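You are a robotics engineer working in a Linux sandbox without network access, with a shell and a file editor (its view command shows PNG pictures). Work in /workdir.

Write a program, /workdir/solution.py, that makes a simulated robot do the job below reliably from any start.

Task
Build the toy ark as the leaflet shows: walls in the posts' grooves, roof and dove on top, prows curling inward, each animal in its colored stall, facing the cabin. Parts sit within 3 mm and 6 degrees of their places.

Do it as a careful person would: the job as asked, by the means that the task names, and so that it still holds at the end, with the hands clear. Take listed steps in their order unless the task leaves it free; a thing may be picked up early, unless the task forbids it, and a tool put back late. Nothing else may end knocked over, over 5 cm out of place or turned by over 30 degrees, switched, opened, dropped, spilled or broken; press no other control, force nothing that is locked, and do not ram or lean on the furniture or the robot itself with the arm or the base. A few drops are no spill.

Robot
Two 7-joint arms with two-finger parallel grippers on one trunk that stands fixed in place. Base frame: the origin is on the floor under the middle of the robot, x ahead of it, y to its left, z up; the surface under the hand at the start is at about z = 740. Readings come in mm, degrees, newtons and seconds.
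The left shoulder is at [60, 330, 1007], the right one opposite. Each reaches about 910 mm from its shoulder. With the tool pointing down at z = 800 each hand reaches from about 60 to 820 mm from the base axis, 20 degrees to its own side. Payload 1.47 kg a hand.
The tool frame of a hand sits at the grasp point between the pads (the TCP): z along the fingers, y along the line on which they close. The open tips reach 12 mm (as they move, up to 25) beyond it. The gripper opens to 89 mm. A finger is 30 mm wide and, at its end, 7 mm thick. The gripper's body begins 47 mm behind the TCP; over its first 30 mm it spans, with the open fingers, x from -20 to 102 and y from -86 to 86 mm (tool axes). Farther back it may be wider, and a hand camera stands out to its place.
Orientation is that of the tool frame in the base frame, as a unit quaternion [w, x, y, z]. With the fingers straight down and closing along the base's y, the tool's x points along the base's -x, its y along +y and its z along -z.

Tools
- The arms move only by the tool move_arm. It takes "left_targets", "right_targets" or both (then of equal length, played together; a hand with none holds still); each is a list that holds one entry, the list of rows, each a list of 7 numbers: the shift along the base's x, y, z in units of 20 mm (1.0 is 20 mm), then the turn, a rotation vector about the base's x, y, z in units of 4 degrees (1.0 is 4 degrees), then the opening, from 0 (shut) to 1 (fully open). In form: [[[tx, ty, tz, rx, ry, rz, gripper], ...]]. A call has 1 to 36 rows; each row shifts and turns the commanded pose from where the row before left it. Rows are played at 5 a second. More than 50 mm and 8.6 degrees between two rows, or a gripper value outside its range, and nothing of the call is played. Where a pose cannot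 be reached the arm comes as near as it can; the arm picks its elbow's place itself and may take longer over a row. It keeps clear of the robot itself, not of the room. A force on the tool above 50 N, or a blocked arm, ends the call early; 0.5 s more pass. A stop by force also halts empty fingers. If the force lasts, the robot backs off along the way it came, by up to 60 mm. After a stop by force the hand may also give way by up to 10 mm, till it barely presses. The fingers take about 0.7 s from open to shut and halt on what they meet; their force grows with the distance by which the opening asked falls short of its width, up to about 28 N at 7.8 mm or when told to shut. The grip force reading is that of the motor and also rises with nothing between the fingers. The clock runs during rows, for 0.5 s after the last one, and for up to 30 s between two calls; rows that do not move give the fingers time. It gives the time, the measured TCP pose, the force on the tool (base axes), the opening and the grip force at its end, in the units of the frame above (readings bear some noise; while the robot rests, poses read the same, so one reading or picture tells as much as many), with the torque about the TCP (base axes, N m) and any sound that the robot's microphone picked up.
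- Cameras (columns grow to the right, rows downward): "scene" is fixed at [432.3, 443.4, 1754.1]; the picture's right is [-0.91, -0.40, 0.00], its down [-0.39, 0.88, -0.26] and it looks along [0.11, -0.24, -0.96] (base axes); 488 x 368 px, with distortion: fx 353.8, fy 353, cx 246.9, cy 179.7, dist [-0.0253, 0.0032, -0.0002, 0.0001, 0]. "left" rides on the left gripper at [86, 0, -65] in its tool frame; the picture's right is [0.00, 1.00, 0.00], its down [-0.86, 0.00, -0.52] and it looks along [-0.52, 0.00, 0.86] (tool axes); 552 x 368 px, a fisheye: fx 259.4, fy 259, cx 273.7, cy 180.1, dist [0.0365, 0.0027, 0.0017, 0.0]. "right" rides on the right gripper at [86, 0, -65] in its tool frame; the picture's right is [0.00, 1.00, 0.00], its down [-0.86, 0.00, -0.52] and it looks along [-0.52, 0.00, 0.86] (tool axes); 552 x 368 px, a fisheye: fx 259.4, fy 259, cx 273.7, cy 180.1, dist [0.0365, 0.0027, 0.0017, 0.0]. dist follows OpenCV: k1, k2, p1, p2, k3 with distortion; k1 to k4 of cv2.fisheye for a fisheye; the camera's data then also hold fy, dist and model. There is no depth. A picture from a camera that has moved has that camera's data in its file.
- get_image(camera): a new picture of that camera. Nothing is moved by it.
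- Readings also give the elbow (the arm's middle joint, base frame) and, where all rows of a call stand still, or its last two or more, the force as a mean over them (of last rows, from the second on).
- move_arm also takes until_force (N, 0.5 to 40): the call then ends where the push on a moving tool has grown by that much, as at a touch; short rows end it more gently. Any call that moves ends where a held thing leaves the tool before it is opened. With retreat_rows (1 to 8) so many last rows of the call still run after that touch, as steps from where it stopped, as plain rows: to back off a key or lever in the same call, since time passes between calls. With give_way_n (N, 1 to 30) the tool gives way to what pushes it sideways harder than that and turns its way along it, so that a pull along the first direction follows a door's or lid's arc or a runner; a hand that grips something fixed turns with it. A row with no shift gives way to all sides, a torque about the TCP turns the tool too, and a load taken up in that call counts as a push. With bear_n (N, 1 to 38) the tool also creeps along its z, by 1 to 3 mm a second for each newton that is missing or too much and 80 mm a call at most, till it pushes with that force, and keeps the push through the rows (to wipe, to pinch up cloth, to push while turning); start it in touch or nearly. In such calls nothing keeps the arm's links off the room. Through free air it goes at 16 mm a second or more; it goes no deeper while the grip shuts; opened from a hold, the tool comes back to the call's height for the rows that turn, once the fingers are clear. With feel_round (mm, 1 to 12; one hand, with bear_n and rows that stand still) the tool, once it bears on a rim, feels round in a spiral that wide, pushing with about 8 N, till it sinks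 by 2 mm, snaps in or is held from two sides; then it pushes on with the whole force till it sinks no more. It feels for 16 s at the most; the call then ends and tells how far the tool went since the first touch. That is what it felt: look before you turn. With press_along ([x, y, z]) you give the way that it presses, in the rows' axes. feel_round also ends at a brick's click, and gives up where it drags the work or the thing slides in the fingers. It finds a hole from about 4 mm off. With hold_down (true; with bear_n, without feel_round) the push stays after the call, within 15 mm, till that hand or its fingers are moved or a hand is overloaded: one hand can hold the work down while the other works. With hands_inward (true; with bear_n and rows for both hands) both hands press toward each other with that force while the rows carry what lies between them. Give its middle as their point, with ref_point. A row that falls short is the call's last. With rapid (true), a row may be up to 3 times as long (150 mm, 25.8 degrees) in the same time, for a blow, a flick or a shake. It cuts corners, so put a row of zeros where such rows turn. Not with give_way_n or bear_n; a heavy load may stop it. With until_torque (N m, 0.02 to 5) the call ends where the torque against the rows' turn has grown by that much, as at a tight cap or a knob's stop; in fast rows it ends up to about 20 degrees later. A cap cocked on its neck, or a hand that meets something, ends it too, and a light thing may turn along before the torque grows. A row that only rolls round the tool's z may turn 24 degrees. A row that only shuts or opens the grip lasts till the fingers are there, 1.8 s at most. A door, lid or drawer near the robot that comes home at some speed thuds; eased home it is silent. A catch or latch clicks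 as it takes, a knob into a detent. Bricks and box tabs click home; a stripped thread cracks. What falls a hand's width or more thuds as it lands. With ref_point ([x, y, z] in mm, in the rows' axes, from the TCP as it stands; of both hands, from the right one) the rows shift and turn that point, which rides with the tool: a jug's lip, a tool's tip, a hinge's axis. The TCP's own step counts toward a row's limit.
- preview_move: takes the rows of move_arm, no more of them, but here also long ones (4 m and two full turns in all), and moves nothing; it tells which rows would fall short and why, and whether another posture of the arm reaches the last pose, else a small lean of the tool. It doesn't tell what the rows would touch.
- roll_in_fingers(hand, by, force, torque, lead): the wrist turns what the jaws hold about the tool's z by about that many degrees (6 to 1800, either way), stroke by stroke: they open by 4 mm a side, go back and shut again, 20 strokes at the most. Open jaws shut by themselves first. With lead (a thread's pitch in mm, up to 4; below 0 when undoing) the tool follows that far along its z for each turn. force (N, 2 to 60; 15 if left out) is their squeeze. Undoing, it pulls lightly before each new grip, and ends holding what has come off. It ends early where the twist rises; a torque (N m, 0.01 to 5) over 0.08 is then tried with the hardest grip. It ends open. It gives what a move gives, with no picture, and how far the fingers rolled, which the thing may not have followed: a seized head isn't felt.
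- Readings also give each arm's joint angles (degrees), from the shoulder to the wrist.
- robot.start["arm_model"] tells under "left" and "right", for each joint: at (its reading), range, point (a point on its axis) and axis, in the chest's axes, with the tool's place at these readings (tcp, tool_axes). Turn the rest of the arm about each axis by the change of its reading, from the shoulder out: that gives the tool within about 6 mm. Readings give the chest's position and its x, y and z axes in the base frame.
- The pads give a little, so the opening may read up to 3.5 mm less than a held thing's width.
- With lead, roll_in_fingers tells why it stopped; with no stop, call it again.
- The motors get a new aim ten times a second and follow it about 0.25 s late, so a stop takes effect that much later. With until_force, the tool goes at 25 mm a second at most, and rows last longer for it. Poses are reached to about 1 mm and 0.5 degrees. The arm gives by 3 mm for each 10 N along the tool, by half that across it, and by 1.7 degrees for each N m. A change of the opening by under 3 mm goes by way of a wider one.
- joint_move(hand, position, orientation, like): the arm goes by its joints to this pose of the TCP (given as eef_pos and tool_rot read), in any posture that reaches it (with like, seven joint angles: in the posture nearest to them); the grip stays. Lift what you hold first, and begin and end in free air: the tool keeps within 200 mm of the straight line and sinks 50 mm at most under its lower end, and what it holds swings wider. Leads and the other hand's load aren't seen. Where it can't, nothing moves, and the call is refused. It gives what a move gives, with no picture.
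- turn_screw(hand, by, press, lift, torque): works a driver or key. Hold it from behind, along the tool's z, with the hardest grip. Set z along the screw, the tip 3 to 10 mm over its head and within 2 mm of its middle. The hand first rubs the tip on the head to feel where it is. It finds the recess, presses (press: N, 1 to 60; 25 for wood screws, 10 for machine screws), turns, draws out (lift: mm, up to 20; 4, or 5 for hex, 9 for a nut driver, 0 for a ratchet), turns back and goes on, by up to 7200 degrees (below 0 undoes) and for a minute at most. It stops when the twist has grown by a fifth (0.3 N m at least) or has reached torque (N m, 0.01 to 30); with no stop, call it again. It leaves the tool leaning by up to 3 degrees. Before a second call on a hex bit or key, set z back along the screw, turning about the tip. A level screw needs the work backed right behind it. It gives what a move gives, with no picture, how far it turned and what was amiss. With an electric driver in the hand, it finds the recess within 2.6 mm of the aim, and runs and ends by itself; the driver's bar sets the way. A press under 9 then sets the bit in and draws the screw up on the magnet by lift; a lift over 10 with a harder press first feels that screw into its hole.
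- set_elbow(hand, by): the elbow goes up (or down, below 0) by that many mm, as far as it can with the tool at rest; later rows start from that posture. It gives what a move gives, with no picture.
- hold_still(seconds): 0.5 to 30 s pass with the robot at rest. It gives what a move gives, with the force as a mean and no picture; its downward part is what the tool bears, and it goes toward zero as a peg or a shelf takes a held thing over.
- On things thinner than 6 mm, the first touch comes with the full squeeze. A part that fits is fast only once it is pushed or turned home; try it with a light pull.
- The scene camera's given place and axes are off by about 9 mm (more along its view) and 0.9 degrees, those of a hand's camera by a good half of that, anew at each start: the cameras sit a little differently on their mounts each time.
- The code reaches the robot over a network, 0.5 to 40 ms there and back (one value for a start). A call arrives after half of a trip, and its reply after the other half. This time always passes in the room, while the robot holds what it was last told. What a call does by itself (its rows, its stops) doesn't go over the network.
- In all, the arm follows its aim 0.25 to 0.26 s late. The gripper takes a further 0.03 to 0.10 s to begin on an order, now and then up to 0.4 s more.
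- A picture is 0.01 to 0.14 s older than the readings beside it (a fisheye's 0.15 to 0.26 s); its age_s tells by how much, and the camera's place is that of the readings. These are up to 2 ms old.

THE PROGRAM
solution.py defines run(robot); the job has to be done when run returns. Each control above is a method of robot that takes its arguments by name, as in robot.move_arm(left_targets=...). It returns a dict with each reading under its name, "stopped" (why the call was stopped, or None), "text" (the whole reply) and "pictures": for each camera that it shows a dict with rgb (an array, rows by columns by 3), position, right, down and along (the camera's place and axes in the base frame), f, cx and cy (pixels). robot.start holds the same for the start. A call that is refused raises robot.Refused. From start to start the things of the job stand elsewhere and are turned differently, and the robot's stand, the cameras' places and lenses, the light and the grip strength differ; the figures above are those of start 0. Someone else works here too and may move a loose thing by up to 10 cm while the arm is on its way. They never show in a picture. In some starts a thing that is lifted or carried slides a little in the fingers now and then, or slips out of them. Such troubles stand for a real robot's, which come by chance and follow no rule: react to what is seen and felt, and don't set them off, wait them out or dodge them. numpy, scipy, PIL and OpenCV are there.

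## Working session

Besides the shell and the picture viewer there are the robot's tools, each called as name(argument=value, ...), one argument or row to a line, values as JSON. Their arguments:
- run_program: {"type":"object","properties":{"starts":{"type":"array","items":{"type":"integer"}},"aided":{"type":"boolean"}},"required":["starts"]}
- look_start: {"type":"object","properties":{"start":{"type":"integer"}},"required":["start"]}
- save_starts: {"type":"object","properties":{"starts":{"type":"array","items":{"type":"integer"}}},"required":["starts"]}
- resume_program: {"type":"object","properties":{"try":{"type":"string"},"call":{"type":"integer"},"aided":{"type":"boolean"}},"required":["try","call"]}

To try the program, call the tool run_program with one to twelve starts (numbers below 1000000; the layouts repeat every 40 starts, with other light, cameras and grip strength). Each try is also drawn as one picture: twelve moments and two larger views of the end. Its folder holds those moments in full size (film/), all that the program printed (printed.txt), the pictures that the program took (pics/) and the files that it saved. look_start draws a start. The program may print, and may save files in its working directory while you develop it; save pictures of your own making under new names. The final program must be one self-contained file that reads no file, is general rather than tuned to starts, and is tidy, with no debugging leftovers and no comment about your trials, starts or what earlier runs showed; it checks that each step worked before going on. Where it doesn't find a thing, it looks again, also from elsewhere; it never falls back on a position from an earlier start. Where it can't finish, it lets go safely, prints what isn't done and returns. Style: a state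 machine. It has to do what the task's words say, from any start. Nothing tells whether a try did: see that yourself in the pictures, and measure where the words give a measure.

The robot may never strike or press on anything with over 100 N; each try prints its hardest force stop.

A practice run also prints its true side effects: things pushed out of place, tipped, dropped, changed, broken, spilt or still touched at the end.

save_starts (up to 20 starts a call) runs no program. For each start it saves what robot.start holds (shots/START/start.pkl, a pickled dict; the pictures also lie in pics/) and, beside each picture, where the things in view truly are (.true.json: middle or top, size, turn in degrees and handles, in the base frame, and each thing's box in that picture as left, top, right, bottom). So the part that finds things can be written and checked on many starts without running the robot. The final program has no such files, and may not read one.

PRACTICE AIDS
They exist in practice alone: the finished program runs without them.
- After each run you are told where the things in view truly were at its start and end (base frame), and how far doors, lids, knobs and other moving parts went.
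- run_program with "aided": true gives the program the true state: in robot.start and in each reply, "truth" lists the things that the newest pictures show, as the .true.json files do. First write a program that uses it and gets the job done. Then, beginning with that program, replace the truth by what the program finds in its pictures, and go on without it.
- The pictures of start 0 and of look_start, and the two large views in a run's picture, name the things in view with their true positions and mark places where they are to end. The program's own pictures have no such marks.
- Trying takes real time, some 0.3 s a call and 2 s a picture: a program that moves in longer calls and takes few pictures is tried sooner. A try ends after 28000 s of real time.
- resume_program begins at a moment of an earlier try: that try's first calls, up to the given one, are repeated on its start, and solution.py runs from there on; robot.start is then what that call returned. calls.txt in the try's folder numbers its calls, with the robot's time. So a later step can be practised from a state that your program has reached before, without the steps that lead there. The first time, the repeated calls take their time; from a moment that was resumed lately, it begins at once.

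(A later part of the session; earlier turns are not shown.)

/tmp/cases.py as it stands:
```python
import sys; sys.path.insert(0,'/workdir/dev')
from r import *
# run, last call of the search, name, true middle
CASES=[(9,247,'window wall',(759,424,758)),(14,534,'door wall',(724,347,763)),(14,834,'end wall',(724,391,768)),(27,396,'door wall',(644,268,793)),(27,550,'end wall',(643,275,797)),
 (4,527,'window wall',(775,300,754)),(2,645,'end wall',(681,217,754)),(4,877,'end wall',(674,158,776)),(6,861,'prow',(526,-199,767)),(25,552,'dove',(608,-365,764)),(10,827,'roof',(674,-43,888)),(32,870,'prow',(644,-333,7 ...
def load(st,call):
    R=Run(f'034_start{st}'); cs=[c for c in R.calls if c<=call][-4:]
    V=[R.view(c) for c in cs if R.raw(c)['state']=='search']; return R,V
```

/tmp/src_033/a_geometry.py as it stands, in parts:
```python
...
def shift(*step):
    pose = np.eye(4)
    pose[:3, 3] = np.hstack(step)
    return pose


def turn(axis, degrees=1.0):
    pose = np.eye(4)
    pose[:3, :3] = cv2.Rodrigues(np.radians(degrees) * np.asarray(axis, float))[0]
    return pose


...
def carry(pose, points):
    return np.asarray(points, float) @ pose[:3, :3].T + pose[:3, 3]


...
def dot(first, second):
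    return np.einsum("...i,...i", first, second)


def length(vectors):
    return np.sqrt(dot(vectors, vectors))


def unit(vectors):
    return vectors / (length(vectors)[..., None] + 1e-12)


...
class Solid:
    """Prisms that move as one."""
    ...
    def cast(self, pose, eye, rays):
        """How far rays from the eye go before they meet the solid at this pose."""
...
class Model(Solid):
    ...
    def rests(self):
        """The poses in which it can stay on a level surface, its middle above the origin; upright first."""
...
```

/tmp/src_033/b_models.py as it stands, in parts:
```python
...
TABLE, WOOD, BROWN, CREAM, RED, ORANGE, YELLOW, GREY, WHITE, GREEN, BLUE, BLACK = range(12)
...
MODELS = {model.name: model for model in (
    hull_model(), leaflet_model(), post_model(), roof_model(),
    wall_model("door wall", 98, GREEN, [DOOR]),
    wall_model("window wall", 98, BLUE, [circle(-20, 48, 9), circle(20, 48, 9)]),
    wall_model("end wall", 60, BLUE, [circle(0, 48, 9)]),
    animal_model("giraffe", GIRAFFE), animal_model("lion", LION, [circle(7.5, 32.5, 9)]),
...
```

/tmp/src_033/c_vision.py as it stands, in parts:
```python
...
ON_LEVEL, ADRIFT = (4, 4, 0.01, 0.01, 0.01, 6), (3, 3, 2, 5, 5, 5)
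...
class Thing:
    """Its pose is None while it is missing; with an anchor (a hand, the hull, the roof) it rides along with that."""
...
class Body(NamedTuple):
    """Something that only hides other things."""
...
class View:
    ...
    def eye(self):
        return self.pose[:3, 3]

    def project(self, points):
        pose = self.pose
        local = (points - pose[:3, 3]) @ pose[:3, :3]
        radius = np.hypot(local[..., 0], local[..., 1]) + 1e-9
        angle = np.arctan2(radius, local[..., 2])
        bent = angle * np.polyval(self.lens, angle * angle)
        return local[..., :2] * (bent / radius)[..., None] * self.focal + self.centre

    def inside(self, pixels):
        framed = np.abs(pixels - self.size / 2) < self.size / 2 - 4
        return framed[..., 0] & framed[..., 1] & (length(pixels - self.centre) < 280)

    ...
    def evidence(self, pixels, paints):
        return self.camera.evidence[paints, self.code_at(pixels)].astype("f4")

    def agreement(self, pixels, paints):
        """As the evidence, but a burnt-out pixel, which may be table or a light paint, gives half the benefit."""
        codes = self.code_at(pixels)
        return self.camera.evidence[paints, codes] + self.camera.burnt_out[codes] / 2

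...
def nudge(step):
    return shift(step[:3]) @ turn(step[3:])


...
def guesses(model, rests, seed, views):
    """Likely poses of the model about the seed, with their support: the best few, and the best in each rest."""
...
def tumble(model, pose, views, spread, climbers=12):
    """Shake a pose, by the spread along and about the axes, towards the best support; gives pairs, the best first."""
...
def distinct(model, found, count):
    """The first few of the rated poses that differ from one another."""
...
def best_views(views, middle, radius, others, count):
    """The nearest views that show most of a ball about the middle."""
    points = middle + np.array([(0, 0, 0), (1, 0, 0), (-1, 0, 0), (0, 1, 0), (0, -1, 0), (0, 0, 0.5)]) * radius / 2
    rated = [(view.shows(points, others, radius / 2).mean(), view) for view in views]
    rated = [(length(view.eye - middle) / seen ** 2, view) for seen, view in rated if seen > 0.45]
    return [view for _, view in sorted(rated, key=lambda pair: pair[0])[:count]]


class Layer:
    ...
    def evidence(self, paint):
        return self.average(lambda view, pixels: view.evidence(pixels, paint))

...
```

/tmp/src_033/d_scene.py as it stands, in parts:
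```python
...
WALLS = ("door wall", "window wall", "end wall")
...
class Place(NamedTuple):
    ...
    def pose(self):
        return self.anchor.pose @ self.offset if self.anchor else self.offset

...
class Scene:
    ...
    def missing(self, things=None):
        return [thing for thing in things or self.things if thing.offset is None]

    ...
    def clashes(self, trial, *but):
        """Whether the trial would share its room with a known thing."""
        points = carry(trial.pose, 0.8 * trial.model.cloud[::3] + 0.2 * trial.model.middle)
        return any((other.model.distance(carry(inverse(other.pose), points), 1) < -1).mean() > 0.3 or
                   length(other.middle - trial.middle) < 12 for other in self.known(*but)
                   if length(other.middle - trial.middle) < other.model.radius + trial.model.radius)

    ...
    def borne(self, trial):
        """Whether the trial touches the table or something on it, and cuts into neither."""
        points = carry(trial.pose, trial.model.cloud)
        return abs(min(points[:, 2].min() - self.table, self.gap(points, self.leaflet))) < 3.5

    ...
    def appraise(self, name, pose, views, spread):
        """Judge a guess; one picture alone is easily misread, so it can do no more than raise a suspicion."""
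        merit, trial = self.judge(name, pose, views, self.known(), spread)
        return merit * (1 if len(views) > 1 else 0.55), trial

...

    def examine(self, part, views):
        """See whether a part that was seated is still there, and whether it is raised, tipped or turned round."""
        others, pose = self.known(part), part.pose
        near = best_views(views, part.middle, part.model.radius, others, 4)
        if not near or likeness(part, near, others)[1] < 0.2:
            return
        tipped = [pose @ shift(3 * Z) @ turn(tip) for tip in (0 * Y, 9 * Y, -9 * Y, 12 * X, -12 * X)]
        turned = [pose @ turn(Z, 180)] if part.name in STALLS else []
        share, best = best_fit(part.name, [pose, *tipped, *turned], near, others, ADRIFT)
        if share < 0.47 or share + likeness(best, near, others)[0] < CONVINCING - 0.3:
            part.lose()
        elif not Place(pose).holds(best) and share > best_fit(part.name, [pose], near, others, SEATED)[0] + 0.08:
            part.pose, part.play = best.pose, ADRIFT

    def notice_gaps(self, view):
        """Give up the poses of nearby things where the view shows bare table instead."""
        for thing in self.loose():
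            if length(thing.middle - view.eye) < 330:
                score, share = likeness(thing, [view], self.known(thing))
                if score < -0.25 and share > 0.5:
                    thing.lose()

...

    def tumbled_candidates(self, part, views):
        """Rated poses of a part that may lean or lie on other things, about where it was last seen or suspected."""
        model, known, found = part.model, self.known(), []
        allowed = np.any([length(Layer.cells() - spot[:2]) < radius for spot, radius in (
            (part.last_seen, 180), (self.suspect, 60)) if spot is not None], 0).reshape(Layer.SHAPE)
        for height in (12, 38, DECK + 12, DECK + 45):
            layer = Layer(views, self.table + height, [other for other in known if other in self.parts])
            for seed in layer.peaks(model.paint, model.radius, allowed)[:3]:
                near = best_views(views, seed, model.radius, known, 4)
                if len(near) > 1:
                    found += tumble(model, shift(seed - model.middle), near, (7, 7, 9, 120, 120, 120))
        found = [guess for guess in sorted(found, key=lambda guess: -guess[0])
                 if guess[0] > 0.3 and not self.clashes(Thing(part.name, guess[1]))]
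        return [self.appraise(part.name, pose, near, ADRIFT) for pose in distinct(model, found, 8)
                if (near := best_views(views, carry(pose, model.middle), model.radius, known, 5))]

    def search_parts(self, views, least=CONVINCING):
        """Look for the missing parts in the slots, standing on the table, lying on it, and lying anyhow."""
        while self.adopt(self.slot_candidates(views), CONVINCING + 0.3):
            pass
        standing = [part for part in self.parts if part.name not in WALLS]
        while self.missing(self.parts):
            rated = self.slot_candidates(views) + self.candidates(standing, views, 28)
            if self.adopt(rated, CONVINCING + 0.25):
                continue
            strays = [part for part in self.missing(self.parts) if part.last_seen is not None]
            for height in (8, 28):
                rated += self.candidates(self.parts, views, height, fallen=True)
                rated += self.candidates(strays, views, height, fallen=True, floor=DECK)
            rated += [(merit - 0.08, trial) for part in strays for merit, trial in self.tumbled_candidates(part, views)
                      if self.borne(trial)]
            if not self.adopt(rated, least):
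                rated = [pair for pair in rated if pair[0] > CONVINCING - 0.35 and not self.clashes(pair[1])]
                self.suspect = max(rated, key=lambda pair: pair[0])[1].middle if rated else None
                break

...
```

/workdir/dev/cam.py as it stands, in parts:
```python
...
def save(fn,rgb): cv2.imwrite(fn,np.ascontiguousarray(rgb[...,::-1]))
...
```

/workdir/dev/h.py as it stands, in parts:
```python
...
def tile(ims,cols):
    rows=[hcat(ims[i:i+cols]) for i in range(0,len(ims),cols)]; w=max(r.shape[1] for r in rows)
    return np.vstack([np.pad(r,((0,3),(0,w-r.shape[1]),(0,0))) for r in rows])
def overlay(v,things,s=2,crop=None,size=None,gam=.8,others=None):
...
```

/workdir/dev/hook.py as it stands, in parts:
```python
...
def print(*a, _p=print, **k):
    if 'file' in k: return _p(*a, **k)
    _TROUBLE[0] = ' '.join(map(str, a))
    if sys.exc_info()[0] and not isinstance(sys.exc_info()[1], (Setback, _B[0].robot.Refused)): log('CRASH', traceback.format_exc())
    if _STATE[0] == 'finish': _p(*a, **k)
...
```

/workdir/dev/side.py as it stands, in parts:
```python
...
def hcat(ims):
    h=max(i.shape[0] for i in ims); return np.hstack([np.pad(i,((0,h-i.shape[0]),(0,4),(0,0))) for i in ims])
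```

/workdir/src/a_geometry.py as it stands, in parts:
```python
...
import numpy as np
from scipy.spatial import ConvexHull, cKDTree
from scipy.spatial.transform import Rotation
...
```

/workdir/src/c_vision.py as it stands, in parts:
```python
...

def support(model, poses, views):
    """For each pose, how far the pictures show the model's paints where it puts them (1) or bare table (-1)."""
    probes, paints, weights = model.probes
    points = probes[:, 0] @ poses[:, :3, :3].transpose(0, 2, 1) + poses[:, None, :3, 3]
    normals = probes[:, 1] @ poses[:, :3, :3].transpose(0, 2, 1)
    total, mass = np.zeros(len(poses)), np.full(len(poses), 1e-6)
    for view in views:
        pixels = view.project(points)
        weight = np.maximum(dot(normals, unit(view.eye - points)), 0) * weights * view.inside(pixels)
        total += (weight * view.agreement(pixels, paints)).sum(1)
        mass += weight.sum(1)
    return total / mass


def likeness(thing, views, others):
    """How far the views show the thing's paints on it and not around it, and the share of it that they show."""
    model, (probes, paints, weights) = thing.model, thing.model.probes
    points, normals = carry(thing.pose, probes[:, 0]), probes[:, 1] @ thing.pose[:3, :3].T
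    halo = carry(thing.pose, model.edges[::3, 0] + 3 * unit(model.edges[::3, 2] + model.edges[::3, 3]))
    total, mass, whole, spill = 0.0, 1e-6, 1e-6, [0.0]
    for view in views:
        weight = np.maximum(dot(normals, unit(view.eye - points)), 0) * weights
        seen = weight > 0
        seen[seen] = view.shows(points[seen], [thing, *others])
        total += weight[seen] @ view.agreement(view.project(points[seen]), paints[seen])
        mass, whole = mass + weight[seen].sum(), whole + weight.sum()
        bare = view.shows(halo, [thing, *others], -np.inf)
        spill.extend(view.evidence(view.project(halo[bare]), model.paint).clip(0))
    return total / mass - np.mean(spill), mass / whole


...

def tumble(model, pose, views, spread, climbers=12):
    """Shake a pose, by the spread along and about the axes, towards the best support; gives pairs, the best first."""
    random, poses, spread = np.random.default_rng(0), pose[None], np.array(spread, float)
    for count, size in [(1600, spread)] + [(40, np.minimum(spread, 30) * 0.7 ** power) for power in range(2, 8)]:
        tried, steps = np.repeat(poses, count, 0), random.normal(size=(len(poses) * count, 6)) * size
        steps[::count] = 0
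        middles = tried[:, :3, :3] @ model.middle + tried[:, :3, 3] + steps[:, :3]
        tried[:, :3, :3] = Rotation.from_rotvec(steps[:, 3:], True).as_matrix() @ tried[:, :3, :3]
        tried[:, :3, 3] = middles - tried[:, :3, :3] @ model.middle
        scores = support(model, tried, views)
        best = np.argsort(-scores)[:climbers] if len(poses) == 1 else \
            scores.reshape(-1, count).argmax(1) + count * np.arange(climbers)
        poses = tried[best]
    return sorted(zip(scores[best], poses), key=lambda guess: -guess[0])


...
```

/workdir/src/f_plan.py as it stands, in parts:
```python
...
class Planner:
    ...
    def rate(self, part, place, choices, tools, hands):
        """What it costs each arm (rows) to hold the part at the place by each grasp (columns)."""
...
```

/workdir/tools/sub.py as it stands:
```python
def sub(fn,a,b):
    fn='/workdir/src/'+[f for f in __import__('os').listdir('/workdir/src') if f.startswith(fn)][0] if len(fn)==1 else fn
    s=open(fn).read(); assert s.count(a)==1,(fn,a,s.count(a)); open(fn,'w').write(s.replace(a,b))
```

```bash
cd /workdir && cp -r src /tmp/src_034 && cat > /tmp/e1.py <<'EOF'
exec(open('/workdir/tools/sub.py').read())
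sub('c','''def tumble(model, pose, views, spread, climbers=12):
    """Shake a pose, by the spread along and about the axes, towards the best support; gives pairs, the best first."""
''','''def tumble(model, pose, views, spread, climbers=12, rate=support):
    """Shake a pose, by the spread along and about the axes, towards the best rating; gives pairs, the best first."""
''')
sub('c','''        scores = support(model, tried, views)
        best = np.argsort(-scores)[:climbers]''','''        scores = rate(model, tried, views)
        best = np.argsort(-scores)[:climbers]''')
sub('c','''def support(model, poses, views):
    """For each pose, how far the pictures show the model's paints where it puts them (1) or bare table (-1)."""
    probes, paints, weights = model.probes
    points = probes[:, 0] @ poses[:, :3, :3].transpose(0, 2, 1) + poses[:, None, :3, 3]
    normals = probes[:, 1] @ poses[:, :3, :3].transpose(0, 2, 1)
    total, mass = np.zeros(len(poses)), np.full(len(poses), 1e-6)
    for view in views:
        pixels = view.project(points)
        weight = np.maximum(dot(normals, unit(view.eye - points)), 0) * weights * view.inside(pixels)
        total += (weight * view.agreement(pixels, paints)).sum(1)
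        mass += weight.sum(1)
    return total / mass
''','''def probe(model, poses, views):
    """For each view, the model's probes at all the poses: points, paints, and weights by how they face the view."""
    probes, paints, weights = model.probes
    points = probes[:, 0] @ poses[:, :3, :3].transpose(0, 2, 1) + poses[:, None, :3, 3]
    normals = probes[:, 1] @ poses[:, :3, :3].transpose(0, 2, 1)
    return ((view, points, paints, np.maximum(dot(normals, unit(view.eye - points)), 0) * weights) for view in views)


def support(model, poses, views):
    """For each pose, how far the pictures show the model's paints where it puts them (1) or bare table (-1)."""
    total, mass = np.zeros(len(poses)), np.full(len(poses), 1e-6)
    for view, points, paints, weights in probe(model, poses, views):
        pixels = view.project(points)
        weights *= view.inside(pixels)
        total += dot(weights, view.agreement(pixels, paints))
        mass += weights.sum(1)
    return total / mass


class Backdrop:
    """The range and the paint that the known things give to every fourth pixel of a view."""

    def __init__(self, view, known):
        self.view, self.eye, self.shape = view, view.eye, view.size // 4
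        bent = (np.indices(self.shape).reshape(2, -1).T * 4 + 1.5 - view.centre) / view.focal
        angles = np.linspace(0, 1.6)
        angles = np.interp(length(bent), angles * np.polyval(view.lens, angles ** 2), angles)
        rays = np.c_[unit(bent) * np.sin(angles)[:, None], np.cos(angles)] @ view.pose[:3, :3].T
        self.ranges, self.paints = np.full(len(rays), 560.0), np.full(len(rays), TABLE)
        for body in [Body(view.hand, view.tool), *known]:
            for prism in body.model.prisms:
                ranges = Solid([prism]).cast(body.pose, view.eye, rays)
                self.paints[ranges < self.ranges] = prism.paint % BLACK
                self.ranges = np.minimum(self.ranges, ranges)

    def news(self, points, paints):
        """How much better these paints at the points explain the picture than the known things do; 0 if hidden."""
        view, pixels = self.view, self.view.project(points)
        cells = np.ravel_multi_index(np.moveaxis((pixels / 4 + 0.125).astype(int), -1, 0), self.shape, "clip")
        explained = view.evidence(pixels, self.paints[cells]).clip(0) * (self.paints[cells] != TABLE)
        shown = view.inside(pixels) & (length(points - self.eye) < self.ranges[cells] + 3)
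        return (view.agreement(pixels, paints) - explained) * shown


def novelty(model, poses, backdrops):
    """For each pose, how much the model explains of the pictures beyond what the known things do."""
    return np.mean([dot(weights, backdrop.news(points, paints))
                    for backdrop, points, paints, weights in probe(model, poses, backdrops)], 0)
''')
sub('d',open('/workdir/src/d_scene.py').read().split('    def tumbled_candidates')[1].split('    def search_parts')[0],'''(self, part, views):
        """Rated poses of a part that may lean or lie on other things, about where it was last seen or suspected."""
        model, known, found = part.model, self.known(), []
        backdrops = {view: Backdrop(view, known) for view in views}
        grid = np.moveaxis(np.mgrid[-180:181:9, -180:181:9, 4:170:9], 0, -1)
        for spot in [part.last_seen] + [self.suspect] * (self.suspect is not None and length(self.suspect - part.last_seen) > 170):
            points = grid + np.r_[spot[:2], self.table]
            news = np.array([backdrop.news(points, model.paint) for backdrop in backdrops.values()])
            score = gaussian_filter((news.sum(0) / ((news != 0).sum(0) + 1)).clip(0) ** 2, model.radius / 45, mode="constant")
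            peaks = (score == maximum_filter(score, 5)) & (score > 0.15 * score.max())
            for seed in points[peaks][np.argsort(-score[peaks])[:4]]:
                near = [backdrops[view] for view in best_views(views, seed, model.radius, known, 4)]
                if len(near) > 1:
                    found += tumble(model, shift(seed - model.middle), near, [model.radius / 5] * 3 + [120] * 3, 24, novelty)
        found = [guess for guess in sorted(found, key=lambda guess: -guess[0])
                 if not self.clashes(Thing(part.name, guess[1]))]
        self.dbg = points[peaks][np.argsort(-score[peaks])[:4]], found, backdrops
        return [self.appraise(part.name, self.appraise(part.name, pose, near, ADRIFT)[1].pose, near, ADRIFT) for pose in distinct(model, found, 8)
                if (near := best_views(views, carry(pose, model.middle), model.radius, known, 5))]

''')
sub('a','from scipy.spatial import Convex','from scipy.ndimage import gaussian_filter, maximum_filter\nfrom scipy.spatial import Convex')
EOF
python /tmp/e1.py; cat dev/h.py | head -30
cat > /tmp/diag2.py <<'EOF'
exec(open('/tmp/cases.py').read())
def perr(M,p,q):
    return min(length(carry(p-q@f,M.corners)).max() for f in ([np.eye(4),turn(Z,180)] if M.name in WALLS+('roof',) else [np.eye(4)]))
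for k in map(int,sys.argv[1:]):
    st,call,name,mid=CASES[k]; R,V=load(st,call); S=R.S; part=[p for p in S.missing() if p.name==name][0]; M=part.model; mid=np.array(mid,float); S.suspect=None
    good=pickle.load(open(f'/tmp/case{k}.pkl','rb')) if os.path.exists(f'/tmp/case{k}.pkl') else shift(mid)
    t=time.process_time(); r=S.tumbled_candidates(part,V); seeds,found,B=S.dbg
    near=[B[v] for v in best_views(V,mid,M.radius,S.known(),4)]
    print(k,name,'seeds',[round(length(s-mid)) for s in seeds],f'nov true {novelty(M,good[None],near)[0]:.2f} top {found[0][0]:.2f}',f'{time.process_time()-t:.0f}s')
    print('    raw',[round(perr(M,p,good)) for _,p in found[:24]])
    print('    now',' '.join(f'{m:.2f}/{length(x.middle-mid):.0f}/{perr(M,x.pose,good):.0f}{"" if S.borne(x) else "!"}' for m,x in r),flush=True)
EOF
(timeout 400 python /tmp/diag2.py 0 1 2 3 4 5 > /tmp/d1.txt 2>&1 & timeout 400 python /tmp/diag2.py 6 7 8 9 10 11 > /tmp/d2.txt 2>&1; wait); cat /tmp/d1.txt /tmp/d2.txt
```

```text
import sys,pickle,time,json,glob,os
import numpy as np
np.set_printoptions(precision=2, suppress=True, linewidth=170)
for f in sorted(glob.glob('/workdir/src/*.py')): exec(compile(open(f).read(),f,'exec'))
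class Cam(Camera):
    def __init__(s,c=None): s.mount=NOMINAL_MOUNT@nudge(np.array(c if c is not None else [0.]*6))
CAL={35:{'left':[-4.22,-1.88,-0.59,-0.05,0.17,0.68],'right':[-3.77,-6.02,-3.12,-0.25,0.21,0.01]},26:{'left':[1.56,-0.22,-12.15,0.21,0.44,0.06],'right':[2.02,0.88,14.48,-0.25,-0.23,-0.17]}}
def TT(p,R):
    T=shift(p); T[:3,:3]=R; return T
def loadviews(run,cams=None):
    V=[]
    for side in('left','right'):
        fn=f'/workdir/runs/{run}/{side}.pkl'
        if not os.path.exists(fn): continue
        cam=cams[side] if cams else Cam()
        for e in pickle.load(open(fn,'rb')):
            v=View(e['pic'],TT(e['p'],e['R']),e['w'],cam); v.tag=e['tag']; v.side=side; v.e=e; V.append(v)
    return V
def save(fn,rgb): cv2.imwrite(fn,np.ascontiguousarray(rgb[...,::-1]))
def hcat(ims):
    h=max(i.shape[0] for i in ims); return np.hstack([np.pad(i,((0,h-i.shape[0]),(0,3),(0,0))) for i in ims])
def tile(ims,cols):
    rows=[hcat(ims[i:i+cols]) for i in range(0,len(ims),cols)]; w=max(r.shape[1] for r in rows)
    return np.vstack([np.pad(r,((0,3),(0,w-r.shape[1]),(0,0))) for r in rows])
def overlay(v,things,s=2,crop=None,size=None,gam=.8,others=None):
    x0,y0,x1,y1=0,0,*v.size
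    if crop is not None:
        uv=v.project(carry(crop.pose,crop.model.cloud)); c=(uv.min(0)+uv.max(0))/2; r=(uv.max(0)-uv.min(0)).max()/2+8
        x0,y0=np.maximum(c-r,0).astype(int); x1,y1=np.minimum(c+r,v.size).astype(int)
        if x1-x0<5 or y1-y0<5: return np.zeros((10,10,3),'u1')
0 window wall seeds [13, 99, 159] nov true 0.25 top 0.27 4s
    raw [6, 7, 3, 12, 10, 18, 12, 11, 13, 8, 12, 8, 34, 35, 105, 106, 95, 88, 78, 93, 105, 108, 86, 74]
    now 1.32/1/0 1.29/1/0 1.26/1/0 1.29/1/0 1.25/1/1 1.27/1/0 1.28/2/0 0.89/14/27!
1 door wall seeds [33, 36, 245, 160] nov true 0.22 top 0.26 3s
    raw [4, 8, 17, 11, 11, 11, 76, 28, 31, 13, 81, 75, 80, 11, 21, 86, 37, 31, 83, 23, 22, 81, 28, 99]
    now 1.28/2/0 1.29/2/1 1.47/2/0 1.47/2/0 1.22/2/72 1.28/2/0 0.74/5/22 1.48/2/0
2 end wall seeds [18, 64, 65, 284] nov true 0.29 top 0.30 4s
    raw [19, 25, 21, 9, 18, 16, 8, 12, 15, 10, 20, 24, 47, 109, 113, 105, 108, 108, 105, 104, 119, 103, 113, 102]
    now 1.29/2/7 1.25/2/7 0.99/5/13 1.31/2/6 1.41/2/6 1.40/2/6 1.41/2/6 1.30/2/6
3 door wall seeds [37, 29, 198, 169] nov true 0.11 top 0.14 4s
    raw [15, 32, 35, 8, 102, 15, 110, 82, 84, 25, 23, 21, 19, 115, 18, 112, 105, 107, 112, 118, 90, 34, 19, 110]
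    now 0.91/4/6 0.53/11/17! 0.97/4/6 0.46/19/104! 0.97/4/6 0.58/31/109! 0.71/9/79 0.69/9/79
4 end wall seeds [35, 37, 27, 203] nov true 0.14 top 0.18 4s
    raw [88, 91, 91, 96, 94, 26, 22, 95, 85, 63, 84, 96, 55, 46, 42, 45, 75, 14, 61, 54, 92, 70, 54, 19]
    now 0.62/8/87 0.71/13/95 0.99/14/97 0.59/10/19 0.51/9/13 0.91/13/95 0.45/26/85! 0.63/6/59
5 window wall seeds [14, 114, 152, 185] nov true 0.27 top 0.34 3s
    raw [10, 16, 20, 22, 6, 7, 13, 26, 15, 95, 14, 96, 90, 97, 33, 80, 38, 36, 91, 94, 81, 94, 108, 107]
    now 1.44/1/0 1.29/2/2 1.31/2/2 1.43/1/0 1.37/1/0 1.42/1/0 1.37/1/0 0.53/10/94!
6 end wall seeds [18, 184] nov true 0.36 top 0.37 3s
    raw [3, 5, 8, 8, 8, 4, 11, 7, 7, 6, 15, 15, 13, 22, 22, 29, 26, 61, 33, 59, 69, 59, 84, 90]
    now 1.40/4/0 1.39/4/0 1.40/4/0 1.33/5/9 1.34/5/8 1.39/4/1 0.81/7/14! 0.90/6/12!
7 end wall seeds [19, 161, 135, 185] nov true 0.24 top 0.22 4s
    raw [214, 214, 215, 222, 212, 216, 213, 217, 10, 209, 218, 213, 230, 223, 224, 225, 6, 16, 15, 9, 203, 7, 18, 75]
    now 0.36/169/210! 0.37/167/216! 0.38/167/221! 0.39/179/218! 0.30/171/214! 0.33/172/215! 1.62/1/0 0.47/173/211!
8 prow seeds [15, 23, 173, 212] nov true 0.16 top 0.23 5s
    raw [38, 39, 29, 75, 29, 35, 28, 35, 73, 32, 35, 33, 32, 45, 28, 72, 34, 28, 37, 33, 27, 31, 28, 24]
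    now 0.94/2/30! 1.29/12/41! 0.94/2/29! 1.07/13/77! 0.95/1/29! 0.98/2/30! 1.01/12/36 0.99/4/49!
9 dove seeds [163, 195, 8, 147] nov true 0.16 top 0.20 3s
    raw [184, 183, 184, 192, 198, 227, 180, 194, 201, 176, 180, 176, 192, 211, 187, 176, 224, 212, 196, 219, 178, 187, 205, 185]
    now 0.19/153/182 0.24/154/179! 0.06/170/191! 0.10/170/193! 0.22/192/225! 0.11/150/177! 0.17/153/191! -0.07/165/199!
10 roof seeds [63] nov true 0.24 top 0.26 3s
    raw [5, 32, 42, 53, 77, 59, 65, 76, 91, 82, 95, 93, 71, 95, 114, 102, 122, 126, 107, 119, 130, 106, 171]
    now 1.61/1/0 1.62/1/0 1.61/1/0 1.62/1/0 0.58/31/49! 0.57/25/45! 0.68/30/47! 0.61/33/48!
Traceback (most recent call last):
  File "/tmp/diag2.py", line 9, in <module>
    print(k,name,'seeds',[round(length(s-mid)) for s in seeds],f'nov true {novelty(M,good[None],near)[0]:.2f} top {found[0][0]:.2f}',f'{time.process_time()-t:.0f}s')
                                                                                                                   ~~~~~^^^
IndexError: list index out of range
```

```bash
cd /workdir && cat > /tmp/e2.py <<'EOF'
exec(open('/workdir/tools/sub.py').read())
sub('d',open('/workdir/src/d_scene.py').read().split('    def tumbled_candidates')[1].split('    def search_parts')[0],'''(self, part, views):
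        """Rated poses of a part that may lean or lie on other things, about where it was last seen or suspected."""
        model, known, rated = part.model, self.known(), []
        backdrops = {view: Backdrop(view, known) for view in views}
        seeds = [seed for spot, reach in ((part.last_seen, 180), (self.suspect, 45)) if spot is not None
                 for seed in blobs(model, backdrops.values(), np.r_[spot[:2], self.table], reach)[:reach // 45]]
        self.dbg = seeds, backdrops
        for seed in seeds:
            near, spread = best_views(views, seed, model.radius, known, 4), [model.radius / 5] * 3 + [120] * 3
            if len(near) > 1:
                found = tumble(model, shift(seed - model.middle), [backdrops[view] for view in near], spread, 30, novelty)
                found = [guess for guess in found if not self.clashes(Thing(part.name, guess[1]))]
                rated += [self.appraise(part.name, pose, near, ADRIFT) for pose in distinct(model, found, 6)]
        random = np.random.default_rng(0)
        for keep in (6, 2, 1):
            rated.sort(key=lambda pair: -pair[0])
            for pose in distinct(model, [(merit, trial.pose) for merit, trial in rated if merit > 0.5], keep):
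                near = best_views(views, carry(pose, model.middle), model.radius, known, 5)
                steps = random.normal(size=(6 // keep, 6)) * (3, 3, 3, 10, 10, 10) * (keep < 6)
                rated += [self.appraise(part.name, pose @ shift(model.middle) @ nudge(step) @ shift(-model.middle), near, ADRIFT) for step in steps if near]
        return rated

''')
sub('c','''def likeness(thing''','''def blobs(model, backdrops, foot, reach):
    """Points in the room above a spot where the model's paint shows and nothing known explains it, the best first."""
    points = np.moveaxis(np.mgrid[-reach:reach + 1:9, -reach:reach + 1:9, 4:170:9], 0, -1) + foot
    news = np.array([backdrop.news(points, model.paint) for backdrop in backdrops])
    score = (news.sum(0) / (np.count_nonzero(news, 0) + 1)).clip(0) ** 2
    score = gaussian_filter(score, model.radius / 45, mode="constant")
    peaks = (score == maximum_filter(score, 5)) & (score > 0.1 * score.max())
    return points[peaks][np.argsort(-score[peaks])]


def likeness(thing''')
EOF
python /tmp/e2.py
cat > /tmp/diag2.py <<'EOF'
exec(open('/tmp/cases.py').read())
def perr(M,p,q):
    return min(length(carry(p-q@f,M.corners)).max() for f in ([np.eye(4),turn(Z,180)] if M.name in WALLS+('roof',) else [np.eye(4)]))
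for k in map(int,sys.argv[1:]):
    st,call,name,mid=CASES[k]; R,V=load(st,call); S=R.S; part=[p for p in S.missing() if p.name==name][0]; M=part.model; mid=np.array(mid,float); S.suspect=None
    good=pickle.load(open(f'/tmp/case{k}.pkl','rb')) if os.path.exists(f'/tmp/case{k}.pkl') else shift(mid)
    t=time.process_time(); r=S.tumbled_candidates(part,V); seeds,B=S.dbg; r.sort(key=lambda p:-p[0])
    print(k,name,'seeds',[round(length(s-mid)) for s in seeds],f'{time.process_time()-t:.0f}s')
    print('    now',' '.join(f'{m:.2f}/{length(x.middle-mid):.0f}/{perr(M,x.pose,good):.0f}{"" if S.borne(x) else "!"}' for m,x in r[:12]),flush=True)
    if r:
        c=Thing(name,shift(mid-M.middle)); save(f'/tmp/k{k}.png',hcat([cv2.resize(overlay(v,[r[0][1]],3,crop=c),(280,280)) for v in V]))
EOF
(timeout 400 python /tmp/diag2.py 0 1 2 3 4 5 > /tmp/d1.txt 2>&1 & timeout 400 python /tmp/diag2.py 6 7 8 9 10 11 > /tmp/d2.txt 2>&1; wait); cat /tmp/d1.txt /tmp/d2.txt
python -c "
import cv2,numpy as np
cv2.imwrite('/workdir/view/a.png',np.vstack([cv2.resize(cv2.imread(f'/tmp/k{k}.png'),(1132,280)) for k in (3,4,8,9)]))"
```

```text
0 window wall seeds [13, 99, 159, 147] 6s
    now 1.31/1/0 1.31/1/0 1.30/1/0 1.29/1/1 1.28/2/1 1.27/1/0 1.27/1/0 1.23/1/4 1.17/2/7 1.11/3/7! 1.07/3/9 1.06/5/9!
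Traceback (most recent call last):
  File "/tmp/diag2.py", line 11, in <module>
    c=Thing(name,shift(mid-M.middle)); save(f'/tmp/k{k}.png',hcat([cv2.resize(overlay(v,[r[0][1]],3,crop=c),(280,280)) for v in V]))
                                                                              ~~~~~~~^^^^^^^^^^^^^^^^^^^^^^
  File "<string>", line 31, in overlay
TypeError: unsupported operand type(s) for /: 'NoneType' and 'float'
6 end wall seeds [18, 184, 257, 68] 5s
    now 1.40/4/0 1.39/4/0 1.39/4/0 1.39/4/0 1.39/4/0 1.39/4/0 1.38/4/0 1.38/4/0 1.37/4/0 1.36/4/1 1.32/4/5 0.94/6/8!
Traceback (most recent call last):
  File "/tmp/diag2.py", line 11, in <module>
    c=Thing(name,shift(mid-M.middle)); save(f'/tmp/k{k}.png',hcat([cv2.resize(overlay(v,[r[0][1]],3,crop=c),(280,280)) for v in V]))
                                                                              ~~~~~~~^^^^^^^^^^^^^^^^^^^^^^
  File "<string>", line 31, in overlay
TypeError: unsupported operand type(s) for /: 'NoneType' and 'float'
[ WARN:0@0.008] global loadsave.cpp:275 findDecoder imread_('/tmp/k3.png'): can't open/read file: check file path/integrity
Traceback (most recent call last):
  File "<string>", line 3, in <module>
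    cv2.imwrite('/workdir/view/a.png',np.vstack([cv2.resize(cv2.imread(f'/tmp/k{k}.png'),(1132,280)) for k in (3,4,8,9)]))
                                                 ~~~~~~~~~~^^^^^^^^^^^^^^^^^^^^^^^^^^^^^^^^^^^^^^^^^
cv2.error: OpenCV(4.12.0) /io/opencv/modules/imgproc/src/resize.cpp:4208: error: (-215:Assertion failed) !ssize.empty() in function 'resize'
```

View /workdir/view/a.png

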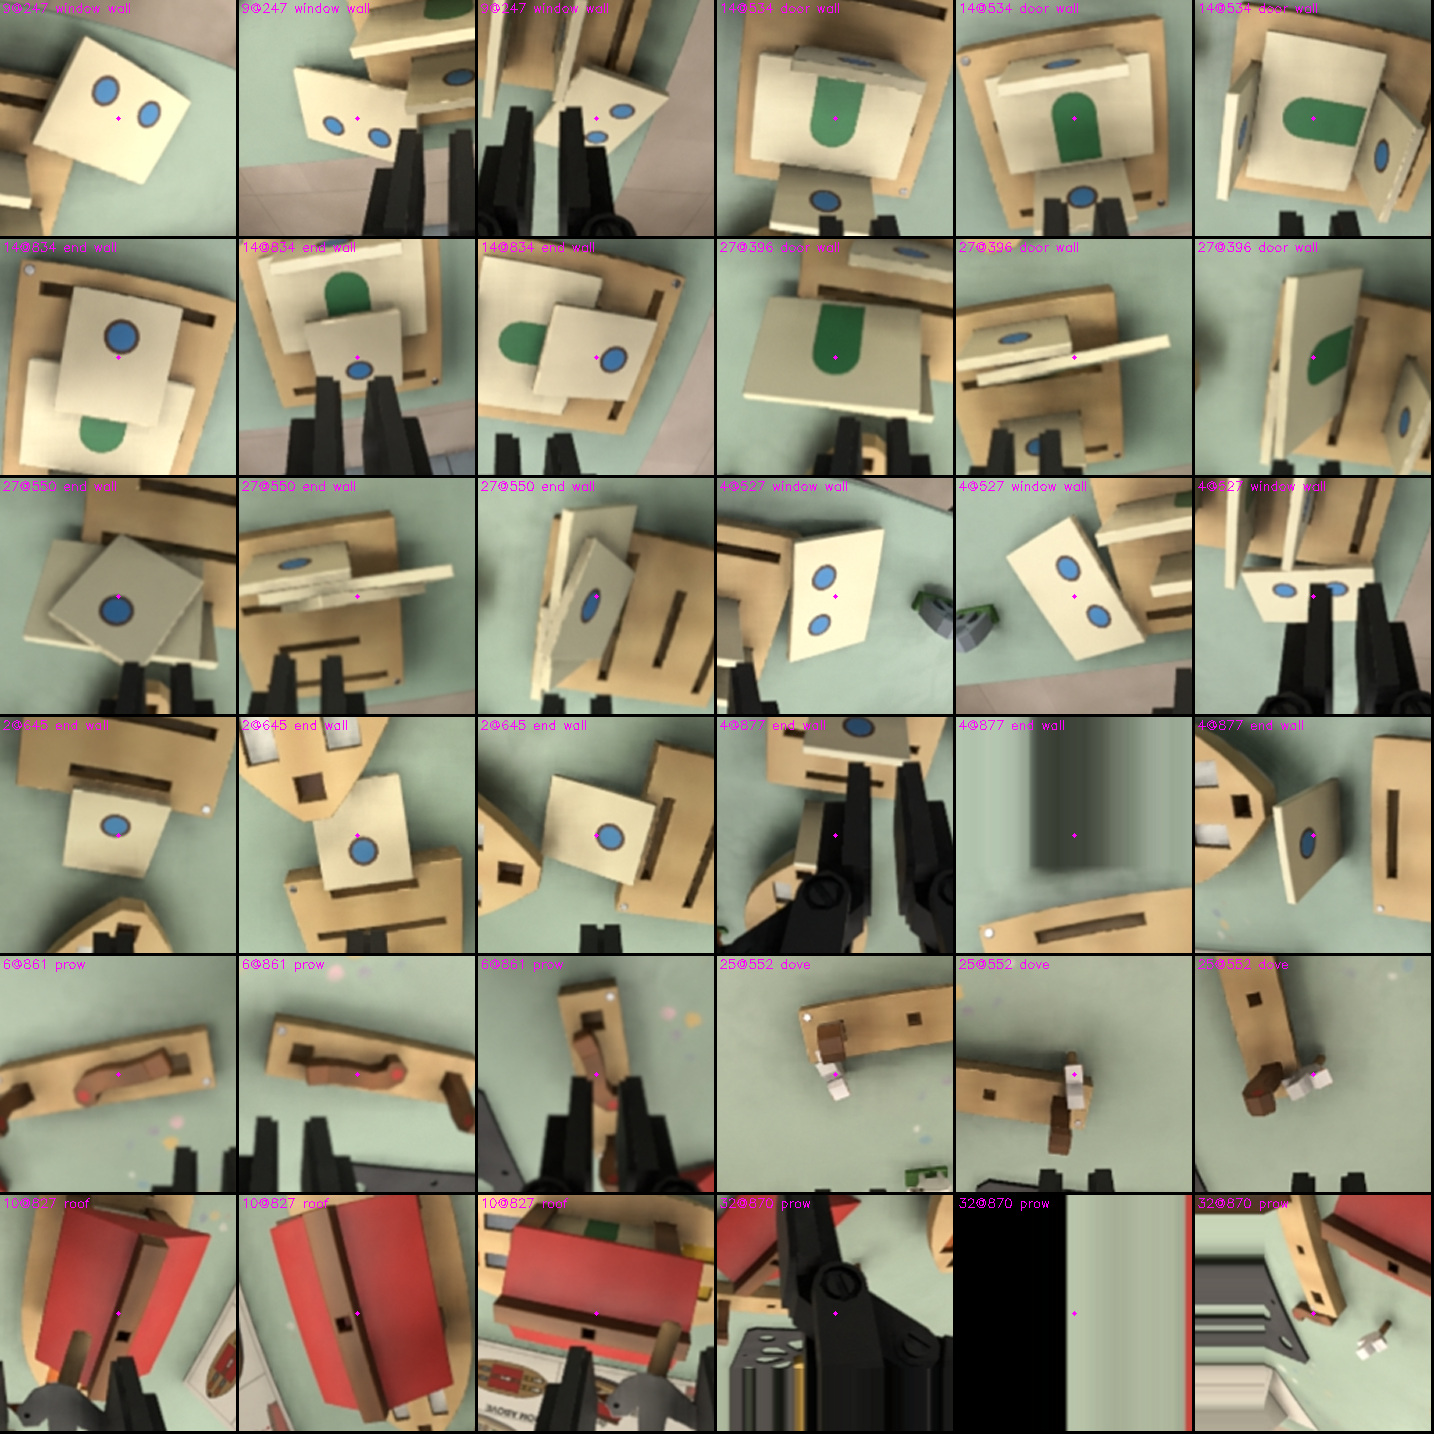

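```bash
cd /workdir && sed -i 's/overlay(v,\[r\[0\]\[1\]\],3,crop=c)/overlay(v,[r[0][1]],3,crop=c,size=280)/' /tmp/diag2.py
(timeout 400 python /tmp/diag2.py 0 1 2 3 4 5 > /tmp/d1.txt 2>&1 & timeout 400 python /tmp/diag2.py 6 7 8 9 10 11 > /tmp/d2.txt 2>&1; wait); cat /tmp/d1.txt /tmp/d2.txt
python -c "
import cv2,numpy as np
cv2.imwrite('/workdir/view/a.png',np.vstack([cv2.resize(cv2.imread(f'/tmp/k{k}.png'),(1132,280)) for k in (3,4,8,9)]))"
```

```text
0 window wall seeds [13, 99, 159, 147] 5s
    now 1.31/1/0 1.31/1/0 1.30/1/0 1.29/1/1 1.28/2/1 1.27/1/0 1.27/1/0 1.23/1/4 1.17/2/7 1.11/3/7! 1.07/3/9 1.06/5/9!
1 door wall seeds [33, 36, 245, 160] 4s
    now 1.51/2/1 1.48/2/1 1.48/2/0 1.48/2/1 1.47/2/0 1.37/3/4 1.29/2/2 1.29/2/0 1.29/2/1 1.28/2/0 1.28/2/1 1.27/2/1
2 end wall seeds [18, 64, 65, 284] 5s
    now 1.42/1/0 1.42/2/6 1.41/1/0 1.41/2/6 1.40/2/6 1.38/1/6 1.37/2/7 1.37/2/7 1.36/1/1 1.36/1/1 1.31/2/6 1.30/2/6
3 door wall seeds [37, 29, 198, 169] 6s
    now 1.21/4/1 1.20/4/1 1.14/4/1 0.98/4/6 0.97/4/6 0.95/4/6 0.90/4/5 0.89/3/8 0.88/4/6 0.85/6/13 0.82/6/9 0.82/5/10
4 end wall seeds [35, 37, 27, 203] 5s
    now 0.76/16/62 0.76/15/61 0.75/16/62 0.74/14/99 0.73/15/94 0.71/15/100 0.71/15/99 0.70/11/89 0.67/10/89 0.66/12/88 0.62/21/62 0.62/20/55
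5 window wall seeds [14, 114, 152, 185] 5s
    now 1.44/1/0 1.43/1/0 1.37/1/0 1.37/2/1 1.37/1/0 1.35/2/1 1.17/3/6 1.16/2/5 1.02/4/7! 1.00/3/6 0.96/4/7 0.93/4/13!
6 end wall seeds [18, 184, 257, 68] 5s
    now 1.40/4/0 1.39/4/0 1.39/4/0 1.39/4/0 1.39/4/0 1.39/4/0 1.38/4/0 1.38/4/0 1.37/4/0 1.36/4/1 1.32/4/5 0.94/6/8!
7 end wall seeds [19, 161, 135, 185] 5s
    now 1.63/1/1 1.62/1/0 1.60/2/3 1.58/1/2 1.57/3/4 1.34/8/10! 1.11/7/12! 1.05/3/9 1.04/4/13 1.00/10/15! 0.98/14/69! 0.95/4/14
8 prow seeds [15, 23, 173, 212] 5s
    now 1.29/13/38! 1.24/14/41! 1.17/12/37! 1.12/13/38! 1.06/12/30! 1.03/14/76! 1.02/13/77! 1.02/13/37! 1.01/12/41! 1.01/9/28! 0.99/15/37! 0.99/7/29!
9 dove seeds [163, 195, 8, 147] 6s
    now 1.14/14/54 1.12/12/52 1.11/12/51 1.09/12/52 0.99/9/47 0.96/10/47 0.96/10/47 0.95/15/57 0.95/18/59 0.95/15/57 0.92/12/51! 0.90/14/55
10 roof seeds [63] 4s
    now 1.63/1/0 1.63/1/0 1.63/1/0 1.63/1/0 1.63/1/0 1.63/1/0 1.62/1/0 1.62/1/0 1.62/1/0 1.62/1/0 1.62/1/0 1.62/1/0
11 prow seeds [293, 293, 301, 48] 0s
    now 
```

View /workdir/view/a.png

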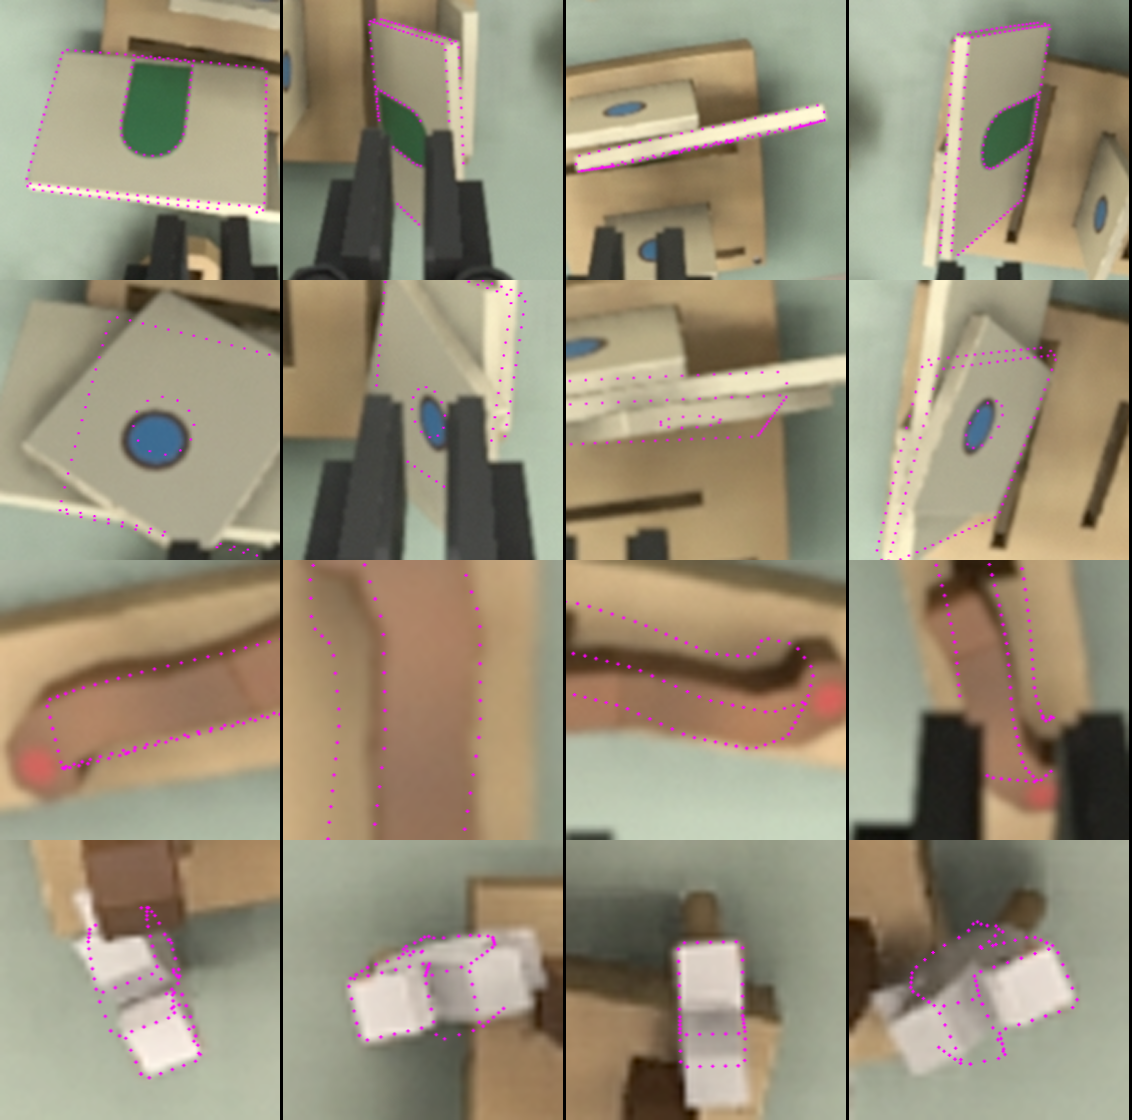

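```bash
cd /workdir && cat > /tmp/t8.py <<'EOF'
exec(open('/tmp/cases.py').read())
ims=[]
for k in (8,9):
    st,call,name,mid=CASES[k]; R,V=load(st,call); S=R.S; M=MODELS[name]; mid=np.array(mid,float)
    near=best_views(V,mid,M.radius,S.known(),4); B=[Backdrop(v,S.known()) for v in near]
    if k==8:
        r=[(S.appraise(name,p,near,ON_LEVEL),s) for s,p in guesses(M,M.rests[1:],np.r_[mid[:2],S.table+20],near)]
        for (m,T),s in r: print(round(m,2),round(s,2),T.middle-mid,T.pose[2,:3],novelty(M,T.pose[None],B),likeness(T,near,S.known()))
        T=max(r,key=lambda x:x[0][0])[0][1]; pickle.dump(T.pose,open('/tmp/case8.pkl','wb'))
    T=Thing(name,pickle.load(open(f'/tmp/case{k}.pkl','rb')))
    f=tumble(M,shift(mid-M.middle),B,[7]*3+[120]*3,30,novelty)
    print([(round(float(s),2),round(length(carry(p-T.pose,M.corners)).max())) for s,p in f], novelty(M,T.pose[None],B))
    for t in (T,Thing(name,f[0][1])): ims+= [cv2.resize(overlay(v,[t],3,crop=T,size=250),(250,250)) for v in near]
    for b in B:
        v=b.view; px=np.moveaxis(np.indices(v.size),0,-1).astype(float); cells=np.ravel_multi_index(np.moveaxis((px/4).astype(int),-1,0),b.shape,'clip')
        n=v.agreement(px,M.paint)-v.evidence(px,b.paints[cells]).clip(0)*(b.paints[cells]!=0)
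        keep=v.rgb; v.rgb=np.ascontiguousarray(np.repeat((n.T*127+128).clip(0,255).astype('u1')[...,None],3,2)); ims.append(cv2.resize(overlay(v,[],3,crop=T,size=250),(250,250))); v.rgb=keep
save('/workdir/view/a.png',tile(ims,4))
EOF
python /tmp/t8.py
```

```text
0.86 0.96 [-13.07   0.99   2.93] [ 1.    0.   -0.02] [0.2] (np.float64(0.4875529551555793), np.float64(0.9748815763628147))
0.99 0.95 [-5.59  0.89  2.93] [ 1.    0.   -0.02] [0.22] (np.float64(0.5412905359452307), np.float64(0.9746999662968774))
0.94 0.94 [-5.42  0.52  2.93] [-1.    0.   -0.02] [0.18] (np.float64(0.5447121358565179), np.float64(0.9928761655785138))
1.13 0.94 [-12.84  -0.36  -0.32] [0. 1. 0.] [0.14] (np.float64(0.7064495959560673), np.float64(1.0))
1.11 0.94 [-12.39  -0.34   1.09] [-0.99 -0.    0.15] [0.18] (np.float64(0.6765854460879235), np.float64(0.9809570751007671))
0.99 0.94 [-13.42   2.59  -0.32] [ 0. -1. -0.] [0.16] (np.float64(0.5724488351071069), np.float64(0.9851235485680069))
[(0.23, 80), (0.23, 78), (0.23, 80), (0.23, 78), (0.23, 80), (0.23, 77), (0.23, 78), (0.22, 79), (0.22, 81), (0.22, 23), (0.22, 27), (0.22, 73), (0.22, 81), (0.22, 28), (0.22, 29), (0.22, 80), (0.22, 30), (0.21, 74), (0.21, 73), (0.21, 26), (0.21, 76), (0.21, 81), (0.21, 25), (0.21, 76), (0.21, 20), (0.21, 78), (0.21, 30), (0.21, 23), (0.2, 24), (0.2, 35)] [0.14]
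[(0.19, 59), (0.18, 60), (0.18, 64), (0.17, 50), (0.17, 49), (0.17, 48), (0.17, 55), (0.17, 57), (0.17, 45), (0.17, 56), (0.17, 43), (0.17, 47), (0.17, 43), (0.16, 48), (0.16, 40), (0.16, 46), (0.15, 42), (0.15, 47), (0.15, 41), (0.14, 44), (0.14, 31), (0.14, 45), (0.14, 44), (0.13, 41), (0.13, 15), (0.13, 53), (0.13, 40), (0.13, 49), (0.13, 51), (0.12, 42)] [0.16]
```

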